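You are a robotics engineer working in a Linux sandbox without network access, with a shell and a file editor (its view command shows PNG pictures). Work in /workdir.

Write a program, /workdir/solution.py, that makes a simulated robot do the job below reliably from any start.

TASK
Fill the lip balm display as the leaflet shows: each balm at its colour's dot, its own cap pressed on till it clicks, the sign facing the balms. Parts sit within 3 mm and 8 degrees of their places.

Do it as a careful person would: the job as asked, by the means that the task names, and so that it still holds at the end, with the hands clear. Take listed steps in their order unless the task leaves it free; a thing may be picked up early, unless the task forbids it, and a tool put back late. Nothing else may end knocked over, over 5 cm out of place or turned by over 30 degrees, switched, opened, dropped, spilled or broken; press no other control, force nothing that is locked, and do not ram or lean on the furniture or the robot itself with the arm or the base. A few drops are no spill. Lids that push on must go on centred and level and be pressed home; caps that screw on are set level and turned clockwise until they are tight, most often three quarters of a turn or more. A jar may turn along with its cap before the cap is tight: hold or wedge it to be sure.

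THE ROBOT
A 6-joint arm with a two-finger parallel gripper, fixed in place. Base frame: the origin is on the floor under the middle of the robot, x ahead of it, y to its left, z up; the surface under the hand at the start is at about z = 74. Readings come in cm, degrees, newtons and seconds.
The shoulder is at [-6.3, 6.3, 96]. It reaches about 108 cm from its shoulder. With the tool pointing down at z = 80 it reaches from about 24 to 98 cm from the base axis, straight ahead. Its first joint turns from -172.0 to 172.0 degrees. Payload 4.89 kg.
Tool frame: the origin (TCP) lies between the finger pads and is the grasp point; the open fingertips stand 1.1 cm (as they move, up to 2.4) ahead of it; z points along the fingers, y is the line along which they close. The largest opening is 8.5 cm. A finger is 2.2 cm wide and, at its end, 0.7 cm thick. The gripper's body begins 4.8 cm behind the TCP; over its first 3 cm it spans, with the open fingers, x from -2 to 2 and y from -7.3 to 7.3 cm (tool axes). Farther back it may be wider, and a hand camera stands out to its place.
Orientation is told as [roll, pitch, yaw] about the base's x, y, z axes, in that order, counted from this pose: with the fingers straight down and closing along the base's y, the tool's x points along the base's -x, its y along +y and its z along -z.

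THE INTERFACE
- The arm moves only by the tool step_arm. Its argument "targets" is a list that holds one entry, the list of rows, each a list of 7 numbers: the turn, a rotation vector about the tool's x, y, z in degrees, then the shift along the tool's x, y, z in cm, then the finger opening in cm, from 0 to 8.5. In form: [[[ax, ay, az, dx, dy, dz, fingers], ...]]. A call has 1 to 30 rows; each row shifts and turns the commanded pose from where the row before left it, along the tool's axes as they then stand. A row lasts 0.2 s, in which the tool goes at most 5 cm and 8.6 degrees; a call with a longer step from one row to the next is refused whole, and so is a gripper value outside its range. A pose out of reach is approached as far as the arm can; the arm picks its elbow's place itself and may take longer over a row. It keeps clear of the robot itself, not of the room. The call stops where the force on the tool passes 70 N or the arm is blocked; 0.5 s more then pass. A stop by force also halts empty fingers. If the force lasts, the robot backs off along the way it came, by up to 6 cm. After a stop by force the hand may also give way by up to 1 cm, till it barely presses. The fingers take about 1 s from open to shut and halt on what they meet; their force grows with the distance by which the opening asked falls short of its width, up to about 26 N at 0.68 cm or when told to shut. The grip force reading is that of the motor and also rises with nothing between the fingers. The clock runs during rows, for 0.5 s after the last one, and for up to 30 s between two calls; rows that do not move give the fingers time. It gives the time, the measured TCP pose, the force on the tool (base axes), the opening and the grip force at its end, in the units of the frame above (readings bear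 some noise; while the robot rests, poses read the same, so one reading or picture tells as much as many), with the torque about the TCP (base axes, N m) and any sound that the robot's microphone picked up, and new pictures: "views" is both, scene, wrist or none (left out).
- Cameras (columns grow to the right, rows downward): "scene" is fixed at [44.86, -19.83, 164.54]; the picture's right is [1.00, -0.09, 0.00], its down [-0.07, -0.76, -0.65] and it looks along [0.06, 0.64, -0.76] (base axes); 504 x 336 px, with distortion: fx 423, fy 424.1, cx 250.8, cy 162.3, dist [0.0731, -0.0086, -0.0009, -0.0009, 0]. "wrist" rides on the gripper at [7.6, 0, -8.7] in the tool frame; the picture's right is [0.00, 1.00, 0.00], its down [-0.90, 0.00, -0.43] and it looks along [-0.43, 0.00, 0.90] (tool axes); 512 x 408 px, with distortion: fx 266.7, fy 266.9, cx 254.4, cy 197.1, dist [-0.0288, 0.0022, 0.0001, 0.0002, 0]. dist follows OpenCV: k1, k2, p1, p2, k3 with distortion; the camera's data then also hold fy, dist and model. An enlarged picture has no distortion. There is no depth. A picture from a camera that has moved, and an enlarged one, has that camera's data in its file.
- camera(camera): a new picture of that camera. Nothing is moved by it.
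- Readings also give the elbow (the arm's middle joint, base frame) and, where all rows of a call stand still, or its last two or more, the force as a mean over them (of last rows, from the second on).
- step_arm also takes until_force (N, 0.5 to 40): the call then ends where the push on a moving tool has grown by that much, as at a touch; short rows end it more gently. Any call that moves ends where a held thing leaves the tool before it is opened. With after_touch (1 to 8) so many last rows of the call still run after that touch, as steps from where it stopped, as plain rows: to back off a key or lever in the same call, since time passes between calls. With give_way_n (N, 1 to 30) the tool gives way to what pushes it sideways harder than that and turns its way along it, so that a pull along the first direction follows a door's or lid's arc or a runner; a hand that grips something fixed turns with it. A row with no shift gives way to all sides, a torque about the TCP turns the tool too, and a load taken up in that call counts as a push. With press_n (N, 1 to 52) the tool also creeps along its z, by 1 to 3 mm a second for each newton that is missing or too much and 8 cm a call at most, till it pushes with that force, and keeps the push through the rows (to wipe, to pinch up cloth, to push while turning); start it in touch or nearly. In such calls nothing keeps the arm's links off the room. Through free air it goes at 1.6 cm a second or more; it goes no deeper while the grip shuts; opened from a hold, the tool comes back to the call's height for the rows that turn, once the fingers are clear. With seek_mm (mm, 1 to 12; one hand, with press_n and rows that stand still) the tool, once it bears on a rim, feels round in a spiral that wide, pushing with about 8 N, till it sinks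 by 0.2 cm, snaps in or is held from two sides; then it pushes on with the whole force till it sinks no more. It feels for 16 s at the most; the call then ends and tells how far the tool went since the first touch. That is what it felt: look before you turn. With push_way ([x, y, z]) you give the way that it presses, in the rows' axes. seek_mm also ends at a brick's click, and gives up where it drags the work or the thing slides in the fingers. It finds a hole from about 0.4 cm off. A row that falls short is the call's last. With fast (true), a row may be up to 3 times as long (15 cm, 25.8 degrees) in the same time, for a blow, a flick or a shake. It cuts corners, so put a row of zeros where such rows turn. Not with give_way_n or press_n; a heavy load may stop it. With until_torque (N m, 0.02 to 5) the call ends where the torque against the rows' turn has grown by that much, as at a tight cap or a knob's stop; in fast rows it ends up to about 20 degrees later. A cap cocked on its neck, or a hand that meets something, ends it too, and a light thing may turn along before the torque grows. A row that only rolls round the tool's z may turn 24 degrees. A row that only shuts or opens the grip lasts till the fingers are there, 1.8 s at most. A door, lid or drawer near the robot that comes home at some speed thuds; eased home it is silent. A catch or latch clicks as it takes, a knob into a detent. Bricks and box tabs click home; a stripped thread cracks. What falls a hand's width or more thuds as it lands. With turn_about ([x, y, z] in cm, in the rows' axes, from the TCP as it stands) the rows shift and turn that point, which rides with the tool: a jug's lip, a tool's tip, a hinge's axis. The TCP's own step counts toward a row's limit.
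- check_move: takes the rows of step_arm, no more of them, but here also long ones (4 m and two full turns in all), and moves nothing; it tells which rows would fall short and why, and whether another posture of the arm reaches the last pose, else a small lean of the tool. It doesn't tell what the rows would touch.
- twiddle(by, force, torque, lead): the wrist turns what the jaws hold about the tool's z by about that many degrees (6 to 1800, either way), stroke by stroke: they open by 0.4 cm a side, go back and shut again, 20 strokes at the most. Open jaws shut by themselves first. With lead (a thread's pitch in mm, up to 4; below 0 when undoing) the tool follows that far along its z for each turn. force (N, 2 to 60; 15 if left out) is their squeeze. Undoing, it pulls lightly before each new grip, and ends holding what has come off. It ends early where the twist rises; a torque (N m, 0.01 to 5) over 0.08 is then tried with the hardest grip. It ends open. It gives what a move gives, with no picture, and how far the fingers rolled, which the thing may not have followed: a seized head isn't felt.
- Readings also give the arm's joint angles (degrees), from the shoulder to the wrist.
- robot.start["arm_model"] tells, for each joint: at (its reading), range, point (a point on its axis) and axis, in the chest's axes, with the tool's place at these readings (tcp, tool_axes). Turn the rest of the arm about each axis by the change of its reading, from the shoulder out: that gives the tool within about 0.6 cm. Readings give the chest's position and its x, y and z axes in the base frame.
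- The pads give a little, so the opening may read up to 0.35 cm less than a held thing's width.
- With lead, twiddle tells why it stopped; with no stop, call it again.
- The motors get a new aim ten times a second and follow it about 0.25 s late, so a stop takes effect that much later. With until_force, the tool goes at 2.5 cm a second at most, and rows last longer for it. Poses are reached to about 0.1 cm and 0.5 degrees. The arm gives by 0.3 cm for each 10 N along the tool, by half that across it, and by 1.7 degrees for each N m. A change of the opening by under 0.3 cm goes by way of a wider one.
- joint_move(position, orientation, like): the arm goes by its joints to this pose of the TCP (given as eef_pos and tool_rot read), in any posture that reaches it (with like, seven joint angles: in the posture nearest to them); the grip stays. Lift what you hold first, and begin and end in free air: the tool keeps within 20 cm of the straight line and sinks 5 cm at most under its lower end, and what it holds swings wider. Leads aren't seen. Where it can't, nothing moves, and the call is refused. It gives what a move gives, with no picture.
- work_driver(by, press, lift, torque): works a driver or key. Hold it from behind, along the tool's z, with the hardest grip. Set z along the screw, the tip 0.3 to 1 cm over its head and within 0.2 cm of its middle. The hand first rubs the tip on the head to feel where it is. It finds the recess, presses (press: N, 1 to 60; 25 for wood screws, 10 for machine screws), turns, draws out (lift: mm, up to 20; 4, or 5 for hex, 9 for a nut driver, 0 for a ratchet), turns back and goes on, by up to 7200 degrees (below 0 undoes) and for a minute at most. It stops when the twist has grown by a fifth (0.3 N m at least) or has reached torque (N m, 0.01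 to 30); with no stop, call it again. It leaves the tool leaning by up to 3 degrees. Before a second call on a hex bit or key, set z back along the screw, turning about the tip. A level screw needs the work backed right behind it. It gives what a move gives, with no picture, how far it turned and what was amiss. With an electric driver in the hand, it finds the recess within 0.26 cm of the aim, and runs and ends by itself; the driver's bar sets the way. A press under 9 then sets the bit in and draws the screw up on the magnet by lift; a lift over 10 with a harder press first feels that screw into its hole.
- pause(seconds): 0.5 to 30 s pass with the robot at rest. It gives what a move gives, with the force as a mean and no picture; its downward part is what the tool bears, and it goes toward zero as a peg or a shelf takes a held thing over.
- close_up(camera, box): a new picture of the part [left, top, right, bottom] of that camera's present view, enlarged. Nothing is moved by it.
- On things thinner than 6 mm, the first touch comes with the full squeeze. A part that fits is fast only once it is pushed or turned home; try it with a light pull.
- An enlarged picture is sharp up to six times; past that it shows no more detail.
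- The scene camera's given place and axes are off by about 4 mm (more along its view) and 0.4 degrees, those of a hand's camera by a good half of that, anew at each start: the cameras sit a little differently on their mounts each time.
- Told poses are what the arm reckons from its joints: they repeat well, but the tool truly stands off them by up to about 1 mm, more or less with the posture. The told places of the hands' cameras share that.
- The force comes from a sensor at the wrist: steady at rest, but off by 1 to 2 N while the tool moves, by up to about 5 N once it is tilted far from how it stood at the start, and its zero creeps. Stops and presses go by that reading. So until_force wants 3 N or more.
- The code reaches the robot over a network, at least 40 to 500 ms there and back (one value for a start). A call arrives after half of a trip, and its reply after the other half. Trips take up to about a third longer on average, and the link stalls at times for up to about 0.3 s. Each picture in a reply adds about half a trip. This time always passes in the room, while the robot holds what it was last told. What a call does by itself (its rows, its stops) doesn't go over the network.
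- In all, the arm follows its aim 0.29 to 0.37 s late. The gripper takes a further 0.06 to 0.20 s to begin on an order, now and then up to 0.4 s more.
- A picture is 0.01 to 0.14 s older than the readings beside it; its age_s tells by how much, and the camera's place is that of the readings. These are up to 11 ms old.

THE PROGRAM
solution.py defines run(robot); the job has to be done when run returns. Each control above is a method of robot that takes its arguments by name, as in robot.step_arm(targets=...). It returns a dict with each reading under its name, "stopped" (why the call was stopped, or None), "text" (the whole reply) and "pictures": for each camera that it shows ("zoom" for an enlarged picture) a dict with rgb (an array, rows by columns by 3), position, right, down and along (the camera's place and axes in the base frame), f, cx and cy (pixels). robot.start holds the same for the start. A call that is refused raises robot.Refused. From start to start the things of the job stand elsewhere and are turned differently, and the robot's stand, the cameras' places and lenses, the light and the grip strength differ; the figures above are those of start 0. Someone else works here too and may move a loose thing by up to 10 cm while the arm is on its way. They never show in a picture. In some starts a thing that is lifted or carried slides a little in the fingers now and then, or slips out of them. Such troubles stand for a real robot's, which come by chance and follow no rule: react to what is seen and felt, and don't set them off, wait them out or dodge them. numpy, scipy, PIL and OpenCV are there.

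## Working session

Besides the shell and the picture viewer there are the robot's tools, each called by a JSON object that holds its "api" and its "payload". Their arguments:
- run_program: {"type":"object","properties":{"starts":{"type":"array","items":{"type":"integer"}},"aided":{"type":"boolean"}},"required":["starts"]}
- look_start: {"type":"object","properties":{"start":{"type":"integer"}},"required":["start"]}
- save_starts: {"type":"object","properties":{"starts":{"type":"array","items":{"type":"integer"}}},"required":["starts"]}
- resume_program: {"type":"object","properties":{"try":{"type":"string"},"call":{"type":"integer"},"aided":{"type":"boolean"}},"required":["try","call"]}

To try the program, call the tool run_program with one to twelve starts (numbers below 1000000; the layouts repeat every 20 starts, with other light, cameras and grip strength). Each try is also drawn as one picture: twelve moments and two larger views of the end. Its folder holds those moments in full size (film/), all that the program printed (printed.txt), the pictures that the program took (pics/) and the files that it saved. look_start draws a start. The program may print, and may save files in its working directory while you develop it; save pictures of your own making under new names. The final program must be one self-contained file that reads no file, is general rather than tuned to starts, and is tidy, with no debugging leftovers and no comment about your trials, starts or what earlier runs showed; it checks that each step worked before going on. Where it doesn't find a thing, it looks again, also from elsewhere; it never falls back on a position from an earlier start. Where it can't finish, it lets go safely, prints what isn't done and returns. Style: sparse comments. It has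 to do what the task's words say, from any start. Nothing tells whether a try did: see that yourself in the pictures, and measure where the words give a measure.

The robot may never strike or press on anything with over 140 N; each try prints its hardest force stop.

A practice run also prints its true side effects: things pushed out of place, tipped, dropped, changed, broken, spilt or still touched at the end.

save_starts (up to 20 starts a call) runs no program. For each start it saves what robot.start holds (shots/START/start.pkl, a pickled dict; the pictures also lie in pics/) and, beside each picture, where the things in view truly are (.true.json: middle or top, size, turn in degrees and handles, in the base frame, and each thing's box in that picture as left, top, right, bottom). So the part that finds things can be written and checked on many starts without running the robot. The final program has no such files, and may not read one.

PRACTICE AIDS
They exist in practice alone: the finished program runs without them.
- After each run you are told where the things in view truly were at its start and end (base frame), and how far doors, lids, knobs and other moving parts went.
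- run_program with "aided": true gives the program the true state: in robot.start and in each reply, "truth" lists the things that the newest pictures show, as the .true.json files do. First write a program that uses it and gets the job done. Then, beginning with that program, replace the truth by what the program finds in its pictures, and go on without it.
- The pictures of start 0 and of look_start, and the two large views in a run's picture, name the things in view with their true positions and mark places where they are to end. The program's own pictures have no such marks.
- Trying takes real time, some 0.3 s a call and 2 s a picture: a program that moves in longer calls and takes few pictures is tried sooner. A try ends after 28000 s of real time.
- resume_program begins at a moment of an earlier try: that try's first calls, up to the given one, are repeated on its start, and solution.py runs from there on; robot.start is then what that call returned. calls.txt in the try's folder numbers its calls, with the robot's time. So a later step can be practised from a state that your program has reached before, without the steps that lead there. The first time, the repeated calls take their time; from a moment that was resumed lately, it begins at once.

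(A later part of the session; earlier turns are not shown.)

{"api": "run_program", "payload": {"starts": [87,88,89,90,91,92,93,94,95,96,97,98]}}

```text
start 87: the program ran to its end; ended at 769 s after 358 calls; force stops 0; side effects: none; picture: runs/028_start87/film.png
truly, at the start (base frame, cm): marble display block middle [58.4, 41.6, 76.1], turned 49.0 degrees; red lip balm middle [40.0, 74.3, 77.8], turned -45.0 degrees; orange lip balm middle [33.8, 60.1, 77.2], turned 159.0 degrees; yellow lip balm middle [54.3, 65.3, 77.8], turned -79.0 degrees; green lip balm middle [42.2, 53.4, 77.2], turned -73.0 degrees; blue lip balm middle [44.9, 69.4, 77.8], turned -45.0 degrees; purple lip balm middle [40.7, 60.0, 77.8], turned -164.0 degrees; header sign middle [82.0, 34.4, 79.6], turned -45.0 degrees; red balm cap middle [67.2, 31.8, 75.6], turned 42.0 degrees; orange balm cap middle [82.5, 25.5, 75.6], turned -153.0 degrees; yellow balm cap middle [69.5, 26.0, 74.9], turned 131.0 degrees; green balm cap middle [85.1, 12.2, 75.0], turned 121.0 degrees; blue balm cap middle [69.8, 38.4, 75.6], turned -2.0 degrees; purple balm cap middle [64.3, 22.5, 75.0], turned -164.0 degrees
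truly, at the end (base frame, cm): marble display block middle [58.4, 41.6, 76.1], turned 49.0 degrees; red lip balm middle [52.5, 33.5, 79.0], turned -41.0 degrees; orange lip balm middle [55.1, 36.5, 79.0], turned 164.0 degrees; yellow lip balm middle [57.7, 39.4, 79.0], turned -75.0 degrees; green lip balm middle [60.4, 42.5, 79.0], turned -69.0 degrees; blue lip balm middle [63.0, 45.5, 79.0], turned -41.0 degrees; purple lip balm middle [65.7, 48.6, 79.0], turned -160.0 degrees; header sign middle [56.2, 43.4, 80.8], turned 49.0 degrees; red balm cap middle [52.5, 33.5, 81.7], turned 46.0 degrees; orange balm cap middle [55.1, 36.5, 81.7], turned -148.0 degrees; yellow balm cap middle [57.7, 39.4, 81.7], turned 167.0 degrees; green balm cap middle [60.4, 42.5, 81.7], turned 124.0 degrees; blue balm cap middle [63.0, 45.5, 81.7], turned 2.0 degrees; purple balm cap middle [65.7, 48.6, 81.7], turned -160.0 degrees; lip balm leaflet middle [70.5, 60.3, 89.0], turned -45.0 degrees; lip balm kit board middle [60.5, 50.3, 75.8], turned -45.0 degrees
the display is filled

start 88: the program ran to its end; ended at 801 s after 396 calls; force stops 0; side effects: none; picture: runs/028_start88/film.png
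truly, at the start (base frame, cm): marble display block middle [66.3, 36.8, 76.1], turned -147.0 degrees; red lip balm middle [43.1, 74.7, 77.8], turned -174.0 degrees; orange lip balm middle [33.5, 62.1, 77.2], turned 5.0 degrees; yellow lip balm middle [59.8, 55.4, 77.8], turned -68.0 degrees; green lip balm middle [47.3, 55.7, 77.8], turned -110.0 degrees; blue lip balm middle [48.1, 61.9, 77.8], turned 131.0 degrees; purple lip balm middle [36.4, 57.0, 74.8], turned 132.0 degrees; header sign middle [89.1, 27.3, 79.6], turned -45.0 degrees; red balm cap middle [75.8, 26.9, 75.6], turned 22.0 degrees; orange balm cap middle [82.8, 13.2, 75.0], turned -77.0 degrees; yellow balm cap middle [76.7, 19.5, 75.0], turned -19.0 degrees; green balm cap middle [79.0, 7.4, 75.0], turned -59.0 degrees; blue balm cap middle [71.6, 25.1, 75.0], turned -21.0 degrees; purple balm cap middle [81.7, 18.0, 75.6], turned 146.0 degrees; lip balm kit board middle [67.5, 43.2, 75.8], turned -45.0 degrees
truly, at the end (base frame, cm): marble display block middle [66.3, 36.8, 76.1], turned -147.0 degrees; red lip balm middle [74.2, 42.9, 79.0], turned -171.0 degrees; orange lip balm middle [70.9, 40.7, 79.0], turned 8.0 degrees; yellow lip balm middle [67.5, 38.5, 79.0], turned -65.0 degrees; green lip balm middle [64.1, 36.4, 79.0], turned -106.0 degrees; blue lip balm middle [60.8, 34.2, 79.0], turned 134.0 degrees; purple lip balm middle [57.5, 32.0, 79.0], turned 105.0 degrees; header sign middle [67.8, 34.3, 80.8], turned -147.0 degrees; red balm cap middle [74.2, 42.9, 81.7], turned 26.0 degrees; orange balm cap middle [70.9, 40.7, 81.7], turned -74.0 degrees; yellow balm cap middle [67.5, 38.5, 81.7], turned -16.0 degrees; green balm cap middle [64.1, 36.4, 81.7], turned -56.0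 degrees; blue balm cap middle [60.8, 34.2, 81.7], turned -17.0 degrees; purple balm cap middle [57.5, 32.0, 81.7], turned 150.0 degrees; lip balm leaflet middle [77.5, 53.2, 89.0], turned -45.0 degrees; lip balm kit board middle [67.5, 43.2, 75.8], turned -45.0 degrees
setback: stopped in row 14: the held thing left the tool
the display is filled

start 89: the program ran to its end; ended at 711 s after 381 calls; force stops 0; side effects: none; picture: runs/028_start89/film.png
truly, at the start (base frame, cm): marble display block middle [46.1, 34.2, 76.0], turned 37.0 degrees; red lip balm middle [22.7, 66.6, 74.8], turned -128.0 degrees; orange lip balm middle [24.7, 61.6, 77.8], turned 32.0 degrees; yellow lip balm middle [45.6, 59.5, 77.8], turned -41.0 degrees; green lip balm middle [36.3, 48.8, 77.8], turned -165.0 degrees; blue lip balm middle [41.4, 58.8, 77.8], turned -45.0 degrees; purple lip balm middle [28.4, 58.1, 77.8], turned 47.0 degrees; header sign middle [78.5, 23.8, 79.6], turned -45.0 degrees; red balm cap middle [62.8, 18.9, 74.9], turned 138.0 degrees; orange balm cap middle [74.0, 11.6, 75.6], turned 15.0 degrees; yellow balm cap middle [70.7, 15.8, 75.6], turned -133.0 degrees; green balm cap middle [87.0, 6.8, 75.0], turned 120.0 degrees; blue balm cap middle [52.0, 25.4, 75.0], turned 167.0 degrees; purple balm cap middle [74.7, 17.6, 75.6], turned -4.0 degrees; lip balm leaflet middle [66.9, 49.7, 89.0], turned -45.0 degrees; lip balm kit board middle [56.9, 39.7, 75.8], turned -45.0 degrees
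truly, at the end (base frame, cm): marble display block middle [46.0, 34.2, 76.0], turned 37.0 degrees; red lip balm middle [38.5, 27.4, 78.5], turned 146.0 degrees; orange lip balm middle [41.6, 29.8, 78.7], turned 25.0 degrees; yellow lip balm middle [44.9, 32.2, 78.8], turned -48.0 degrees; green lip balm middle [48.0, 34.6, 79.0], turned -173.0 degrees; blue lip balm middle [51.3, 37.1, 79.1], turned -51.0 degrees; purple lip balm middle [54.4, 39.5, 79.3], turned 39.0 degrees; header sign middle [44.1, 36.3, 80.7], turned 37.0 degrees; red balm cap middle [38.4, 27.3, 81.2], turned 86.0 degrees; orange balm cap middle [41.5, 29.7, 81.4], turned 22.0 degrees; yellow balm cap middle [44.8, 32.1, 81.5], turned -126.0 degrees; green balm cap middle [48.0, 34.5, 81.7], turned 127.0 degrees; blue balm cap middle [51.2, 37.0, 81.9], turned 175.0 degrees; purple balm cap middle [54.3, 39.4, 82.0], turned 3.0 degrees; lip balm kit board middle [56.9, 39.7, 75.8], turned -45.0 degrees; lip balm leaflet middle [66.9, 49.7, 89.0], turned -45.0 degrees
the display is filled

start 90: the program ran to its end; ended at 925 s after 409 calls; force stops 0; side effects: none; picture: runs/028_start90/film.png
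truly, at the start (base frame, cm): marble display block middle [53.0, 49.9, 76.1], turned -45.0 degrees; red lip balm middle [32.9, 74.3, 77.8], turned -45.0 degrees; orange lip balm middle [22.5, 73.8, 77.8], turned 97.0 degrees; yellow lip balm middle [40.6, 70.1, 77.8], turned 154.0 degrees; green lip balm middle [36.6, 59.0, 77.8], turned 79.0 degrees; blue lip balm middle [39.6, 74.2, 77.8], turned -68.0 degrees; purple lip balm middle [31.5, 68.0, 77.8], turned -45.0 degrees; header sign middle [75.0, 34.4, 79.6], turned -45.0 degrees; red balm cap middle [68.0, 33.4, 75.6], turned 68.0 degrees; orange balm cap middle [68.3, 17.7, 75.0], turned -35.0 degrees; yellow balm cap middle [66.4, 27.5, 75.6], turned -130.0 degrees; green balm cap middle [82.0, 18.9, 75.0], turned -110.0 degrees; blue balm cap middle [54.5, 35.1, 75.0], turned 15.0 degrees; purple balm cap middle [70.4, 26.9, 75.6], turned 19.0 degrees; lip balm kit board middle [53.4, 50.3, 75.8], turned -45.0 degrees; lip balm leaflet middle [63.4, 60.3, 89.0], turned -45.0 degrees
truly, at the end (base frame, cm): marble display block middle [53.0, 49.9, 76.1], turned -45.0 degrees; red lip balm middle [45.3, 56.5, 79.0], turned -108.0 degrees; orange lip balm middle [48.2, 53.5, 79.0], turned 92.0 degrees; yellow lip balm middle [51.0, 50.8, 79.0], turned -175.0 degrees; green lip balm middle [54.0, 48.0, 79.0], turned 124.0 degrees; blue lip balm middle [56.6, 45.1, 79.0], turned -37.0 degrees; purple lip balm middle [59.4, 42.3, 79.0], turned -14.0 degrees; header sign middle [55.1, 52.0, 80.8], turned -45.0 degrees; red balm cap middle [45.3, 56.5, 81.7], turned 68.0 degrees; orange balm cap middle [48.2, 53.5, 81.7], turned -34.0 degrees; yellow balm cap middle [51.0, 50.8, 81.7], turned -145.0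 degrees; green balm cap middle [54.0, 48.0, 81.7], turned -108.0 degrees; blue balm cap middle [56.6, 45.1, 81.7], turned -30.0 degrees; purple balm cap middle [59.4, 42.3, 81.7], turned 5.0 degrees; lip balm leaflet middle [63.4, 60.3, 89.0], turned -45.0 degrees; lip balm kit board middle [53.4, 50.3, 75.8], turned -45.0 degrees
setback: stopped in row 11: the held thing left the tool
setback: stopped in row 10: the held thing left the tool
the display is filled

start 91: the program ran to its end; ended at 964 s after 445 calls; force stops 0; side effects: none; picture: runs/028_start91/film.png
truly, at the start (base frame, cm): marble display block middle [50.5, 42.6, 76.0], turned -10.0 degrees; red lip balm middle [36.0, 80.1, 74.8], turned 43.0 degrees; orange lip balm middle [32.6, 61.4, 77.2], turned 162.0 degrees; yellow lip balm middle [53.4, 60.9, 77.8], turned -45.0 degrees; green lip balm middle [39.2, 54.2, 74.8], turned -45.0 degrees; blue lip balm middle [52.5, 67.4, 77.8], turned 56.0 degrees; purple lip balm middle [38.8, 60.2, 77.8], turned -53.0 degrees; header sign middle [85.5, 30.9, 79.6], turned -45.0 degrees; red balm cap middle [77.8, 31.3, 75.6], turned -45.0 degrees; orange balm cap middle [84.9, 14.1, 75.6], turned 134.0 degrees; yellow balm cap middle [72.6, 23.6, 74.9], turned 133.0 degrees; green balm cap middle [95.2, 17.5, 75.0], turned -26.0 degrees; blue balm cap middle [63.6, 27.7, 75.0], turned -87.0 degrees; purple balm cap middle [72.9, 14.0, 75.0], turned -29.0 degrees
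truly, at the end (base frame, cm): marble display block middle [50.6, 42.8, 76.0], turned -11.0 degrees; red lip balm middle [40.6, 43.8, 78.6], turned -30.0 degrees; orange lip balm middle [44.4, 43.0, 78.7], turned 166.0 degrees; yellow lip balm middle [48.4, 42.2, 78.8], turned -55.0 degrees; green lip balm middle [52.3, 41.6, 78.9], turned 21.0 degrees; blue lip balm middle [56.3, 40.8, 79.0], turned 78.0 degrees; purple lip balm middle [60.1, 39.9, 79.1], turned -79.0 degrees; header sign middle [50.9, 45.3, 80.8], turned -11.0 degrees; red balm cap middle [40.6, 43.7, 81.3], turned -41.0 degrees; orange balm cap middle [44.3, 42.9, 81.4], turned 138.0 degrees; yellow balm cap middle [48.3, 42.1, 81.5], turned 24.0 degrees; green balm cap middle [52.2, 41.5, 81.6], turned -44.0 degrees; blue balm cap middle [56.2, 40.7, 81.7], turned -82.0 degrees; purple balm cap middle [60.0, 39.8, 81.8], turned -25.0 degrees; lip balm kit board middle [64.0, 46.7, 75.8], turned -45.0 degrees; lip balm leaflet middle [74.0, 56.8, 89.0], turned -45.0 degrees
setback: stopped in row 13: the held thing left the tool
the display is filled

start 92: the program ran to its end; ended at 750 s after 368 calls; force stops 0; side effects: none; picture: runs/028_start92/film.png
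truly, at the start (base frame, cm): marble display block middle [53.3, 38.3, 76.1], turned -108.0 degrees; red lip balm middle [46.0, 69.5, 77.8], turned 132.0 degrees; orange lip balm middle [33.9, 74.7, 77.2], turned 22.0 degrees; yellow lip balm middle [49.8, 57.4, 77.8], turned -45.0 degrees; green lip balm middle [42.3, 51.4, 77.8], turned 50.0 degrees; blue lip balm middle [44.9, 62.3, 77.8], turned -45.0 degrees; purple lip balm middle [32.9, 55.7, 77.2], turned -170.0 degrees; header sign middle [82.0, 27.3, 79.6], turned -45.0 degrees; red balm cap middle [62.8, 14.5, 75.0], turned 89.0 degrees; orange balm cap middle [88.5, 11.8, 75.0], turned 90.0 degrees; yellow balm cap middle [75.9, 23.4, 75.6], turned -127.0 degrees; green balm cap middle [86.6, 1.1, 75.0], turned 155.0 degrees; blue balm cap middle [68.2, 24.7, 75.6], turned -5.0 degrees; purple balm cap middle [81.2, 20.2, 75.6], turned -177.0 degrees
truly, at the end (base frame, cm): marble display block middle [53.3, 38.4, 76.1], turned -108.0 degrees; red lip balm middle [55.7, 48.2, 79.0], turned 128.0 degrees; orange lip balm middle [54.5, 44.4, 79.0], turned 19.0 degrees; yellow lip balm middle [53.2, 40.5, 79.0], turned -49.0 degrees; green lip balm middle [52.0, 36.7, 79.0], turned 46.0 degrees; blue lip balm middle [50.6, 33.0, 79.0], turned -48.0 degrees; purple lip balm middle [49.4, 29.2, 79.0], turned -173.0 degrees; header sign middle [56.1, 37.5, 80.8], turned -109.0 degrees; red balm cap middle [55.7, 48.2, 81.7], turned 88.0 degrees; orange balm cap middle [54.5, 44.4, 81.7], turned 71.0 degrees; yellow balm cap middle [53.2, 40.5, 81.7], turned -109.0 degrees; green balm cap middle [52.0, 36.7, 81.7], turned -168.0 degrees; blue balm cap middle [50.6, 33.0, 81.7], turned 9.0 degrees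; purple balm cap middle [49.4, 29.2, 81.7], turned -166.0 degrees; lip balm kit board middle [60.4, 43.2, 75.8], turned -45.0 degrees; lip balm leaflet middle [70.4, 53.2, 89.0], turned -45.0 degrees
setback: stopped in row 1: the held thing left the tool
the display is filled

start 93: the program ran to its end; ended at 891 s after 452 calls; force stops 0; side effects: lb mint cap on the floor; picture: runs/028_start93/film.png
truly, at the start (base frame, cm): marble display block middle [42.6, 38.2, 76.1], turned -116.0 degrees; red lip balm middle [28.9, 71.2, 77.8], turned 76.0 degrees; orange lip balm middle [16.5, 61.0, 77.8], turned -92.0 degrees; yellow lip balm middle [35.0, 54.5, 77.8], turned -124.0 degrees; green lip balm middle [32.0, 48.6, 77.8], turned -120.0 degrees; blue lip balm middle [35.9, 65.1, 77.8], turned -51.0 degrees; purple lip balm middle [27.9, 57.3, 77.8], turned -45.0 degrees; header sign middle [71.4, 23.8, 79.6], turned -45.0 degrees; red balm cap middle [57.0, 20.2, 75.6], turned 94.0 degrees; orange balm cap middle [53.4, 4.9, 75.0], turned -87.0 degrees; yellow balm cap middle [47.5, 7.5, 75.0], turned 11.0 degrees; green balm cap middle [76.7, 6.9, 75.0], turned 75.0 degrees; blue balm cap middle [43.3, 22.7, 75.0], turned 20.0 degrees; purple balm cap middle [63.9, 13.3, 75.6], turned -79.0 degrees; lip balm leaflet middle [59.9, 49.7, 89.0], turned -45.0 degrees; lip balm kit board middle [49.9, 39.7, 75.8], turned -45.0 degrees
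truly, at the end (base frame, cm): marble display block middle [42.6, 38.2, 76.1], turned -116.0 degrees; red lip balm middle [46.2, 47.5, 79.0], turned 80.0 degrees; orange lip balm middle [44.5, 43.9, 79.0], turned -86.0 degrees; yellow lip balm middle [42.7, 40.4, 79.0], turned -120.0 degrees; green lip balm middle [41.0, 36.7, 79.0], turned -117.0 degrees; blue lip balm middle [39.1, 33.2, 79.0], turned -34.0 degrees; purple lip balm middle [37.4, 29.6, 79.0], turned -40.0 degrees; header sign middle [45.2, 36.9, 80.8], turned -116.0 degrees; red balm cap middle [46.2, 47.5, 81.7], turned 96.0 degrees; orange balm cap middle [44.5, 43.9, 81.7], turned -68.0 degrees; yellow balm cap middle [42.7, 40.4, 81.7], turned 14.0 degrees; blue balm cap middle [39.1, 33.2, 81.7], turned 22.0 degrees; purple balm cap middle [37.4, 29.6, 81.7], turned -76.0 degrees; lip balm kit board middle [49.9, 39.7, 75.8], turned -45.0 degrees; lip balm leaflet middle [59.9, 49.7, 89.0], turned -45.0 degrees
setback: stopped in row 18: the held thing left the tool
setback: the green cap is not to be seen
setback: the green cap is not to be seen
setback: the green cap is not to be seen
not done: green cap

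start 94: the program ran to its end; ended at 662 s after 355 calls; force stops 0; side effects: none; picture: runs/028_start94/film.png
truly, at the start (base frame, cm): marble display block middle [44.5, 54.5, 76.1], turned 51.0 degrees; red lip balm middle [32.9, 81.4, 77.8], turned -45.0 degrees; orange lip balm middle [17.7, 75.7, 74.8], turned 134.0 degrees; yellow lip balm middle [47.2, 72.0, 77.8], turned -84.0 degrees; green lip balm middle [36.9, 64.3, 77.8], turned 120.0 degrees; blue lip balm middle [39.2, 81.1, 77.8], turned -121.0 degrees; purple lip balm middle [23.8, 75.1, 77.8], turned 121.0 degrees; header sign middle [75.0, 41.4, 79.6], turned -45.0 degrees; red balm cap middle [61.7, 44.8, 75.6], turned 5.0 degrees; orange balm cap middle [54.6, 24.8, 75.0], turned -120.0 degrees; yellow balm cap middle [53.1, 29.4, 75.0], turned -81.0 degrees; green balm cap middle [75.7, 25.9, 75.6], turned 24.0 degrees; blue balm cap middle [51.2, 45.3, 75.0], turned -96.0 degrees; purple balm cap middle [72.3, 35.6, 75.6], turned -174.0 degrees; lip balm kit board middle [53.4, 57.3, 75.8], turned -45.0 degrees
truly, at the end (base frame, cm): marble display block middle [44.5, 54.5, 76.1], turned 51.0 degrees; red lip balm middle [38.8, 46.3, 79.0], turned -39.0 degrees; orange lip balm middle [41.4, 49.3, 79.0], turned 77.0 degrees; yellow lip balm middle [44.0, 52.5, 79.0], turned -93.0 degrees; green lip balm middle [46.4, 55.5, 79.0], turned 111.0 degrees; blue lip balm middle [49.0, 58.6, 79.0], turned -130.0 degrees; purple lip balm middle [51.3, 61.8, 79.0], turned 113.0 degrees; header sign middle [42.2, 56.4, 80.8], turned 51.0 degrees; red balm cap middle [38.8, 46.3, 81.7], turned 11.0 degrees; orange balm cap middle [41.4, 49.3, 81.7], turned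 -114.0 degrees; yellow balm cap middle [44.0, 52.5, 81.7], turned -75.0 degrees; green balm cap middle [46.4, 55.5, 81.7], turned 30.0 degrees; blue balm cap middle [49.0, 58.6, 81.7], turned -90.0 degrees; purple balm cap middle [51.3, 61.8, 81.7], turned -169.0 degrees; lip balm kit board middle [53.4, 57.4, 75.8], turned -45.0 degrees; lip balm leaflet middle [63.4, 67.4, 89.0], turned -45.0 degrees
the display is filled

start 95: the program ran to its end; ended at 640 s after 335 calls; force stops 0; side effects: none; picture: runs/028_start95/film.png
truly, at the start (base frame, cm): marble display block middle [46.3, 51.7, 76.1], turned -29.0 degrees; red lip balm middle [30.0, 82.2, 77.8], turned 163.0 degrees; orange lip balm middle [11.5, 57.4, 77.2], turned -116.0 degrees; yellow lip balm middle [39.2, 68.0, 77.8], turned -45.0 degrees; green lip balm middle [27.7, 46.8, 77.2], turned -87.0 degrees; blue lip balm middle [39.2, 74.7, 77.8], turned 44.0 degrees; purple lip balm middle [25.7, 66.7, 77.8], turned -44.0 degrees; header sign middle [71.4, 37.9, 79.6], turned -45.0 degrees; red balm cap middle [61.0, 36.3, 75.6], turned 9.0 degrees; orange balm cap middle [53.1, 25.6, 75.0], turned -83.0 degrees; yellow balm cap middle [64.3, 34.2, 75.6], turned -117.0 degrees; green balm cap middle [83.8, 23.0, 75.0], turned 167.0 degrees; blue balm cap middle [55.9, 36.0, 75.6], turned 73.0 degrees; purple balm cap middle [66.2, 28.8, 75.6], turned -90.0 degrees
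truly, at the end (base frame, cm): marble display block middle [46.3, 51.7, 76.1], turned -29.0 degrees; red lip balm middle [37.1, 55.9, 79.0], turned 164.0 degrees; orange lip balm middle [40.6, 53.9, 79.0], turned -85.0 degrees; yellow lip balm middle [44.1, 51.9, 79.0], turned -88.0 degrees; green lip balm middle [47.7, 50.0, 79.0], turned -130.0 degrees; blue lip balm middle [51.1, 48.1, 79.0], turned 90.0 degrees; purple lip balm middle [54.6, 46.1, 79.0], turned 1.0 degrees; header sign middle [47.7, 54.2, 80.8], turned -29.0 degrees; red balm cap middle [37.1, 55.9, 81.7], turned 11.0 degrees; orange balm cap middle [40.6, 53.9, 81.7], turned -96.0 degrees; yellow balm cap middle [44.1, 51.9, 81.7], turned -130.0 degrees; green balm cap middle [47.7, 50.0, 81.7], turned 168.0 degrees; blue balm cap middle [51.1, 48.1, 81.7], turned 74.0 degrees; purple balm cap middle [54.6, 46.1, 81.7], turned -104.0 degrees; lip balm leaflet middle [59.0, 65.1, 89.0], turned -45.0 degrees; lip balm kit board middle [49.8, 53.8, 75.8], turned -45.0 degrees
the display is filled

start 96: the program ran to its end; ended at 950 s after 512 calls; force stops 0; side effects: none; picture: runs/028_start96/film.png
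truly, at the start (base frame, cm): marble display block middle [45.4, 35.7, 76.0], turned 53.0 degrees; red lip balm middle [36.4, 71.5, 77.8], turned 109.0 degrees; orange lip balm middle [23.8, 60.5, 77.8], turned 163.0 degrees; yellow lip balm middle [52.2, 53.3, 77.8], turned 96.0 degrees; green lip balm middle [32.0, 47.1, 74.8], turned 139.0 degrees; blue lip balm middle [44.6, 63.3, 77.8], turned -19.0 degrees; purple lip balm middle [35.0, 57.3, 77.8], turned -45.0 degrees; header sign middle [78.5, 23.8, 79.6], turned -45.0 degrees; red balm cap middle [67.2, 19.3, 75.6], turned -67.0 degrees; orange balm cap middle [76.9, 12.6, 75.6], turned -45.0 degrees; yellow balm cap middle [61.3, 10.9, 75.0], turned 102.0 degrees; green balm cap middle [74.8, 7.2, 74.9], turned -48.0 degrees; blue balm cap middle [57.2, 29.1, 75.6], turned 173.0 degrees; purple balm cap middle [65.7, 5.9, 75.0], turned -56.0 degrees; lip balm kit board middle [56.9, 39.7, 75.8], turned -45.0 degrees; lip balm leaflet middle [66.9, 49.7, 89.0], turned -45.0 degrees
truly, at the end (base frame, cm): marble display block middle [45.4, 35.6, 76.0], turned 52.0 degrees; red lip balm middle [39.8, 27.1, 78.5], turned 104.0 degrees; orange lip balm middle [42.4, 30.2, 78.7], turned 156.0 degrees; yellow lip balm middle [44.8, 33.4, 78.9], turned 90.0 degrees; green lip balm middle [47.1, 36.6, 79.0], turned 57.0 degrees; blue lip balm middle [49.7, 39.7, 79.2], turned -26.0 degrees; purple lip balm middle [52.1, 42.9, 79.3], turned -52.0 degrees; header sign middle [43.0, 37.3, 80.7], turned 52.0 degrees; red balm cap middle [39.7, 27.0, 81.2], turned -58.0 degrees; orange balm cap middle [42.3, 30.2, 81.4], turned -37.0 degrees; yellow balm cap middle [44.7, 33.4, 81.6], turned 109.0 degrees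; green balm cap middle [47.0, 36.5, 81.7], turned -56.0 degrees; blue balm cap middle [49.6, 39.6, 81.9], turned -180.0 degrees; purple balm cap middle [52.0, 42.8, 82.1], turned 55.0 degrees; lip balm kit board middle [56.9, 39.7, 75.8], turned -45.0 degrees; lip balm leaflet middle [66.9, 49.7, 89.0], turned -45.0 degrees
setback: the purple cap does not go home
setback: the purple cap does not go home
setback: stopped in row 10: the held thing left the tool
setback: the green cap is not between the fingers
the display is filled

start 97: the program ran to its end; ended at 866 s after 408 calls; force stops 0; side effects: none; picture: runs/028_start97/film.png
truly, at the start (base frame, cm): marble display block middle [44.4, 44.6, 76.1], turned 179.0 degrees; red lip balm middle [36.3, 78.7, 77.8], turned -69.0 degrees; orange lip balm middle [20.0, 78.6, 74.8], turned -134.0 degrees; yellow lip balm middle [46.9, 63.3, 77.8], turned 44.0 degrees; green lip balm middle [33.5, 55.9, 77.2], turned -52.0 degrees; blue lip balm middle [39.5, 72.9, 77.8], turned -89.0 degrees; purple lip balm middle [23.7, 62.7, 74.8], turned 136.0 degrees; header sign middle [75.0, 34.4, 79.6], turned -45.0 degrees; red balm cap middle [67.5, 33.3, 75.6], turned -36.0 degrees; orange balm cap middle [73.4, 23.2, 75.6], turned -45.0 degrees; yellow balm cap middle [63.3, 19.1, 75.0], turned -50.0 degrees; green balm cap middle [78.0, 20.2, 75.6], turned -112.0 degrees; blue balm cap middle [56.8, 25.1, 75.0], turned 31.0 degrees; purple balm cap middle [67.8, 20.8, 74.9], turned 139.0 degrees; lip balm kit board middle [53.4, 50.3, 75.8], turned -45.0 degrees; lip balm leaflet middle [63.4, 60.3, 89.0], turned -45.0 degrees
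truly, at the end (base frame, cm): marble display block middle [44.4, 44.5, 76.1], turned 179.0 degrees; red lip balm middle [54.2, 45.1, 79.3], turned -69.0 degrees; orange lip balm middle [50.2, 45.1, 79.2], turned 102.0 degrees; yellow lip balm middle [46.2, 45.2, 79.0], turned 47.0 degrees; green lip balm middle [42.4, 45.3, 78.9], turned -81.0 degrees; blue lip balm middle [38.4, 45.3, 78.8], turned -120.0 degrees; purple lip balm middle [34.3, 45.4, 78.6], turned 26.0 degrees; header sign middle [44.3, 41.3, 80.6], turned 179.0 degrees; red balm cap middle [54.1, 45.0, 82.0], turned -37.0 degrees; orange balm cap middle [50.2, 45.1, 81.9], turned -46.0 degrees; yellow balm cap middle [46.2, 45.1, 81.7], turned -54.0 degrees; green balm cap middle [42.3, 45.2, 81.6], turned -112.0 degrees; blue balm cap middle [38.3, 45.2, 81.5], turned 31.0 degrees; purple balm cap middle [34.2, 45.3, 81.3], turned 147.0 degrees; lip balm kit board middle [53.4, 50.3, 75.8], turned -45.0 degrees; lip balm leaflet middle [63.4, 60.3, 89.0], turned -45.0 degrees
the display is filled

start 98: the program ran to its end; ended at 878 s after 430 calls; force stops 0; side effects: none; picture: runs/028_start98/film.png
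truly, at the start (base frame, cm): marble display block middle [60.1, 49.9, 76.1], turned -45.0 degrees; red lip balm middle [39.8, 78.0, 77.8], turned 163.0 degrees; orange lip balm middle [23.7, 73.7, 77.2], turned 58.0 degrees; yellow lip balm middle [49.8, 64.4, 77.8], turned -45.0 degrees; green lip balm middle [35.2, 58.2, 74.8], turned 135.0 degrees; blue lip balm middle [45.5, 72.4, 77.8], turned -19.0 degrees; purple lip balm middle [32.0, 61.5, 74.8], turned -45.0 degrees; header sign middle [82.0, 34.4, 79.6], turned -45.0 degrees; red balm cap middle [67.6, 28.2, 75.0], turned -132.0 degrees; orange balm cap middle [83.7, 18.4, 75.6], turned 112.0 degrees; yellow balm cap middle [69.0, 18.1, 75.0], turned 137.0 degrees; green balm cap middle [96.6, 14.8, 75.0], turned -67.0 degrees; blue balm cap middle [62.6, 33.1, 75.0], turned -166.0 degrees; purple balm cap middle [75.1, 21.0, 74.9], turned -41.0 degrees
truly, at the end (base frame, cm): marble display block middle [60.1, 50.0, 76.1], turned -45.0 degrees; red lip balm middle [52.5, 56.5, 79.0], turned 163.0 degrees; orange lip balm middle [55.2, 53.6, 79.0], turned 96.0 degrees; yellow lip balm middle [58.0, 50.8, 79.0], turned -90.0 degrees; green lip balm middle [61.0, 48.0, 79.0], turned -169.0 degrees; blue lip balm middle [63.8, 45.2, 79.0], turned -18.0 degrees; purple lip balm middle [66.5, 42.3, 79.0], turned 57.0 degrees; header sign middle [62.1, 52.0, 80.8], turned -45.0 degrees; red balm cap middle [52.5, 56.5, 81.7], turned -102.0 degrees; orange balm cap middle [55.2, 53.6, 81.7], turned 116.0 degrees; yellow balm cap middle [58.0, 50.8, 81.7], turned 137.0 degrees; green balm cap middle [61.0, 48.0, 81.7], turned -66.0 degrees; blue balm cap middle [63.8, 45.2, 81.7], turned 164.0 degrees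; purple balm cap middle [66.5, 42.3, 81.7], turned -139.0 degrees; lip balm leaflet middle [70.4, 60.3, 89.0], turned -45.0 degrees; lip balm kit board middle [60.4, 50.3, 75.8], turned -45.0 degrees
setback: stopped in row 9: the held thing left the tool
the display is filled
```

```bash
cd /workdir && cmp solution.py dev/final_v2.txt && echo same && wc -l solution.py && ls runs | tail -15 && ls runs/028_start93 && cat runs/028_start93/printed.txt
```

```text
same
2033 solution.py
025_start80
026_start63
027_start63
028_start87
028_start88
028_start89
028_start90
028_start91
028_start92
028_start93
028_start94
028_start95
028_start96
028_start97
028_start98
calls.txt
film
film.png
pics
printed.txt
solution.py
setback: stopped in row 18: the held thing left the tool
setback: the green cap is not to be seen
setback: the green cap is not to be seen
setback: the green cap is not to be seen
not done: green cap
```

View /workdir/runs/028_start93/film.png

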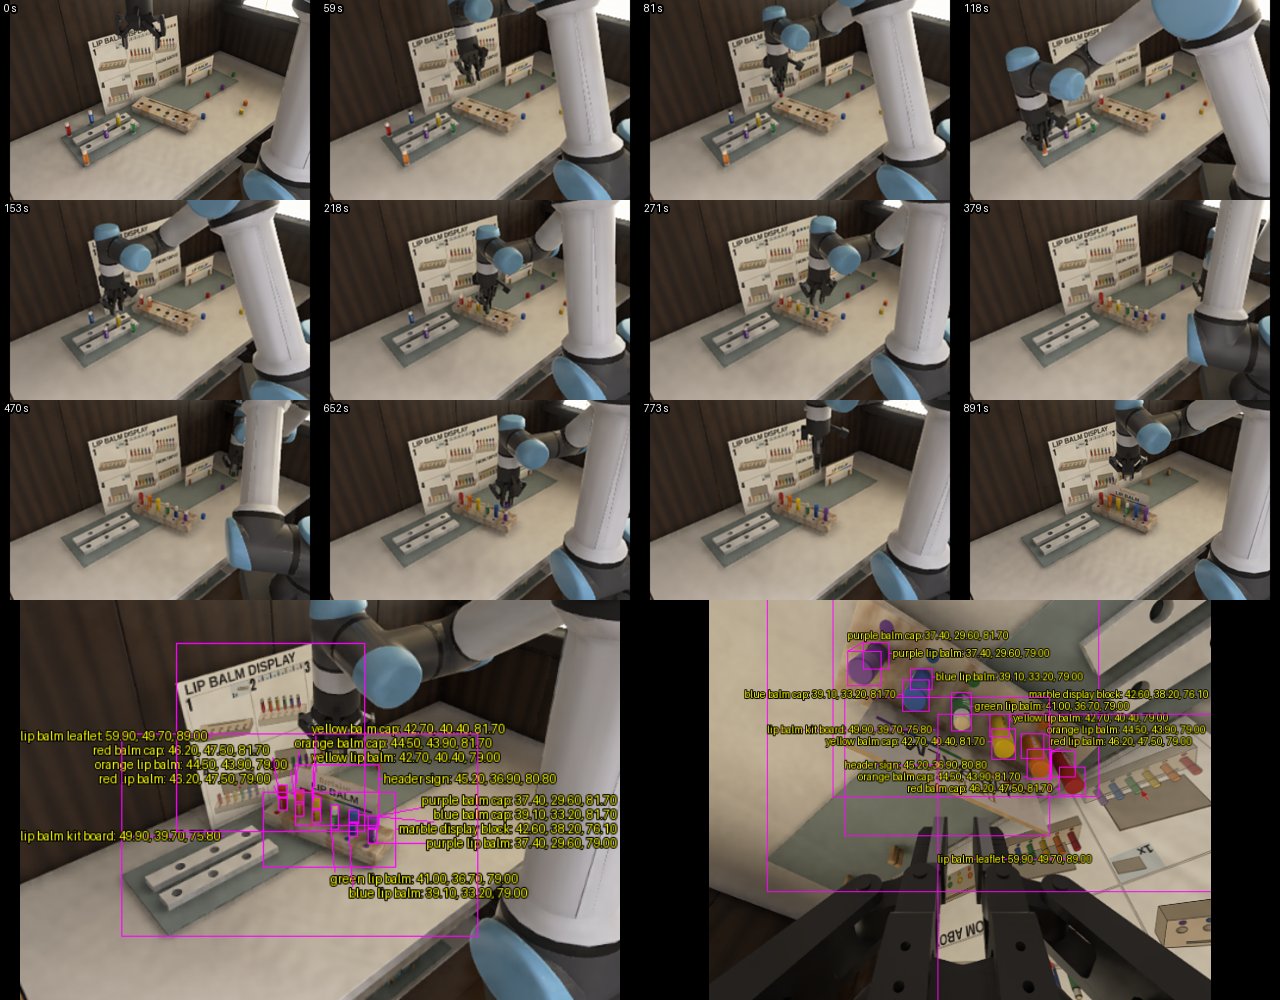

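```bash
cd /workdir && grep -n -i "left the tool" -B6 -A6 runs/028_start93/calls.txt | cut -c1-260; head -5 runs/028_start93/calls.txt | cut -c1-260; ls runs/028_start93/pics | wc -l; ls runs/028_start93/pics | tr '\n' ' ' | cut -c1-3000
```

```text
1 3.2 s step_arm
2 3.3 s camera
3 11.1 s step_arm
4 11.3 s camera
5 14.2 s step_arm
258
000_scene.json 000_scene.png 000_wrist.json 000_wrist.png 002_wrist.json 002_wrist.png 005_wrist.json 005_wrist.png 007_wrist.json 007_wrist.png 010_wrist.json 010_wrist.png 012_wrist.json 012_wrist.png 015_zoom.json 015_zoom.png 017_zoom.json 017_zoom.png 020_zoom.json 020_zoom.png 022_zoom.json 022_zoom.png 025_zoom.json 025_zoom.png 027_zoom.json 027_zoom.png 032_zoom.json 032_zoom.png 039_zoom.json 039_zoom.png 046_zoom.json 046_zoom.png 047_zoom.json 047_zoom.png 058_zoom.json 058_zoom.png 063_zoom.json 063_zoom.png 069_zoom.json 069_zoom.png 075_zoom.json 075_zoom.png 076_zoom.json 076_zoom.png 086_zoom.json 086_zoom.png 091_zoom.json 091_zoom.png 097_zoom.json 097_zoom.png 102_zoom.json 102_zoom.png 103_zoom.json 103_zoom.png 113_zoom.json 113_zoom.png 119_zoom.json 119_zoom.png 124_zoom.json 124_zoom.png 129_zoom.json 129_zoom.png 130_zoom.json 130_zoom.png 139_zoom.json 139_zoom.png 145_zoom.json 145_zoom.png 151_zoom.json 151_zoom.png 155_zoom.json 155_zoom.png 156_zoom.json 156_zoom.png 166_zoom.json 166_zoom.png 171_zoom.json 171_zoom.png 177_zoom.json 177_zoom.png 181_zoom.json 181_zoom.png 182_zoom.json 182_zoom.png 191_zoom.json 191_zoom.png 198_zoom.json 198_zoom.png 203_zoom.json 203_zoom.png 208_zoom.json 208_zoom.png 209_zoom.json 209_zoom.png 210_zoom.json 210_zoom.png 219_zoom.json 219_zoom.png 224_zoom.json 224_zoom.png 229_zoom.json 229_zoom.png 234_zoom.json 234_zoom.png 235_zoom.json 235_zoom.png 236_zoom.json 236_zoom.png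 245_zoom.json 245_zoom.png 250_zoom.json 250_zoom.png 256_zoom.json 256_zoom.png 260_zoom.json 260_zoom.png 261_zoom.json 261_zoom.png 262_zoom.json 262_zoom.png 271_zoom.json 271_zoom.png 276_zoom.json 276_zoom.png 281_zoom.json 281_zoom.png 287_wrist.json 287_wrist.png 289_wrist.json 289_wrist.png 291_wrist.json 291_wrist.png 293_wrist.json 293_wrist.png 296_wrist.json 296_wrist.png 298_wrist.json 298_wrist.png 301_wrist.json 301_wrist.png 304_wrist.json 304_wrist.png 309_wrist.json 309_wrist.png 312_wrist.json 312_wrist.png 314_wrist.json 314_wrist.png 316_wrist.json 316_wrist.png 321_wrist.json 321_wrist.png 325_wrist.json 325_wrist.png 329_wrist.json 329_wrist.png 336_zoom.json 336_zoom.png 341_zoom.json 341_zoom.png 345_zoom.json 345_zoom.png 346_zoom.json 346_zoom.png 347_zoom.json 347_zoom.png 356_zoom.json 356_zoom.png 361_zoom.json 361_zoom.png 366_zoom.json 366_zoom.png 371_zoom.json 371_zoom.png 372_zoom.json 372_zoom.png 373_zoom.json 373_zoom.png 381_zoom.json 381_zoom.png 383_wrist.json 383_wrist.png 385_wrist.json 385_wrist.png 387_wrist.json 387_wrist.png 389_wrist.json 389_wrist.png 392_wrist.json 392_wrist.png 394_wrist.json 394_wrist.png 397_wrist.json 397_wrist.png 400_wrist.json 400_wrist.png 404_wrist.json 404_wrist.png 407_wrist.json 407_wrist.png 409_wrist.json 409_wrist.png 412_wrist.json 412_wrist.png 416_wrist.json 416_wrist.png 420_wrist.json 420_wrist.png 424_wrist.json 424_wrist.png 427_wrist.json 427_wrist.png 429_wrist.json 429_wrist.png 431_wrist.json 431_wrist.png 433_
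```

```bash
cd /workdir && for s in 87 88 89 90 91 92 93 94 95 96 97 98; do echo "== $s"; cat runs/028_start$s/printed.txt; done; wc -l dev/p*
```

```text
== 87
the display is filled
== 88
setback: stopped in row 14: the held thing left the tool
the display is filled
== 89
the display is filled
== 90
setback: stopped in row 11: the held thing left the tool
setback: stopped in row 10: the held thing left the tool
the display is filled
== 91
setback: stopped in row 13: the held thing left the tool
the display is filled
== 92
setback: stopped in row 1: the held thing left the tool
the display is filled
== 93
setback: stopped in row 18: the held thing left the tool
setback: the green cap is not to be seen
setback: the green cap is not to be seen
setback: the green cap is not to be seen
not done: green cap
== 94
the display is filled
== 95
the display is filled
== 96
setback: the purple cap does not go home
setback: the purple cap does not go home
setback: stopped in row 10: the held thing left the tool
setback: the green cap is not between the fingers
the display is filled
== 97
the display is filled
== 98
setback: stopped in row 9: the held thing left the tool
the display is filled
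   259 dev/p1_geometry.py
   253 dev/p2_vision.py
   131 dev/p3_arm.py
   195 dev/p4_world.py
   306 dev/p5_find.py
   255 dev/p6_plan.py
   338 dev/p7_eyes.py
   322 dev/p8_job.py
  2059 total
```

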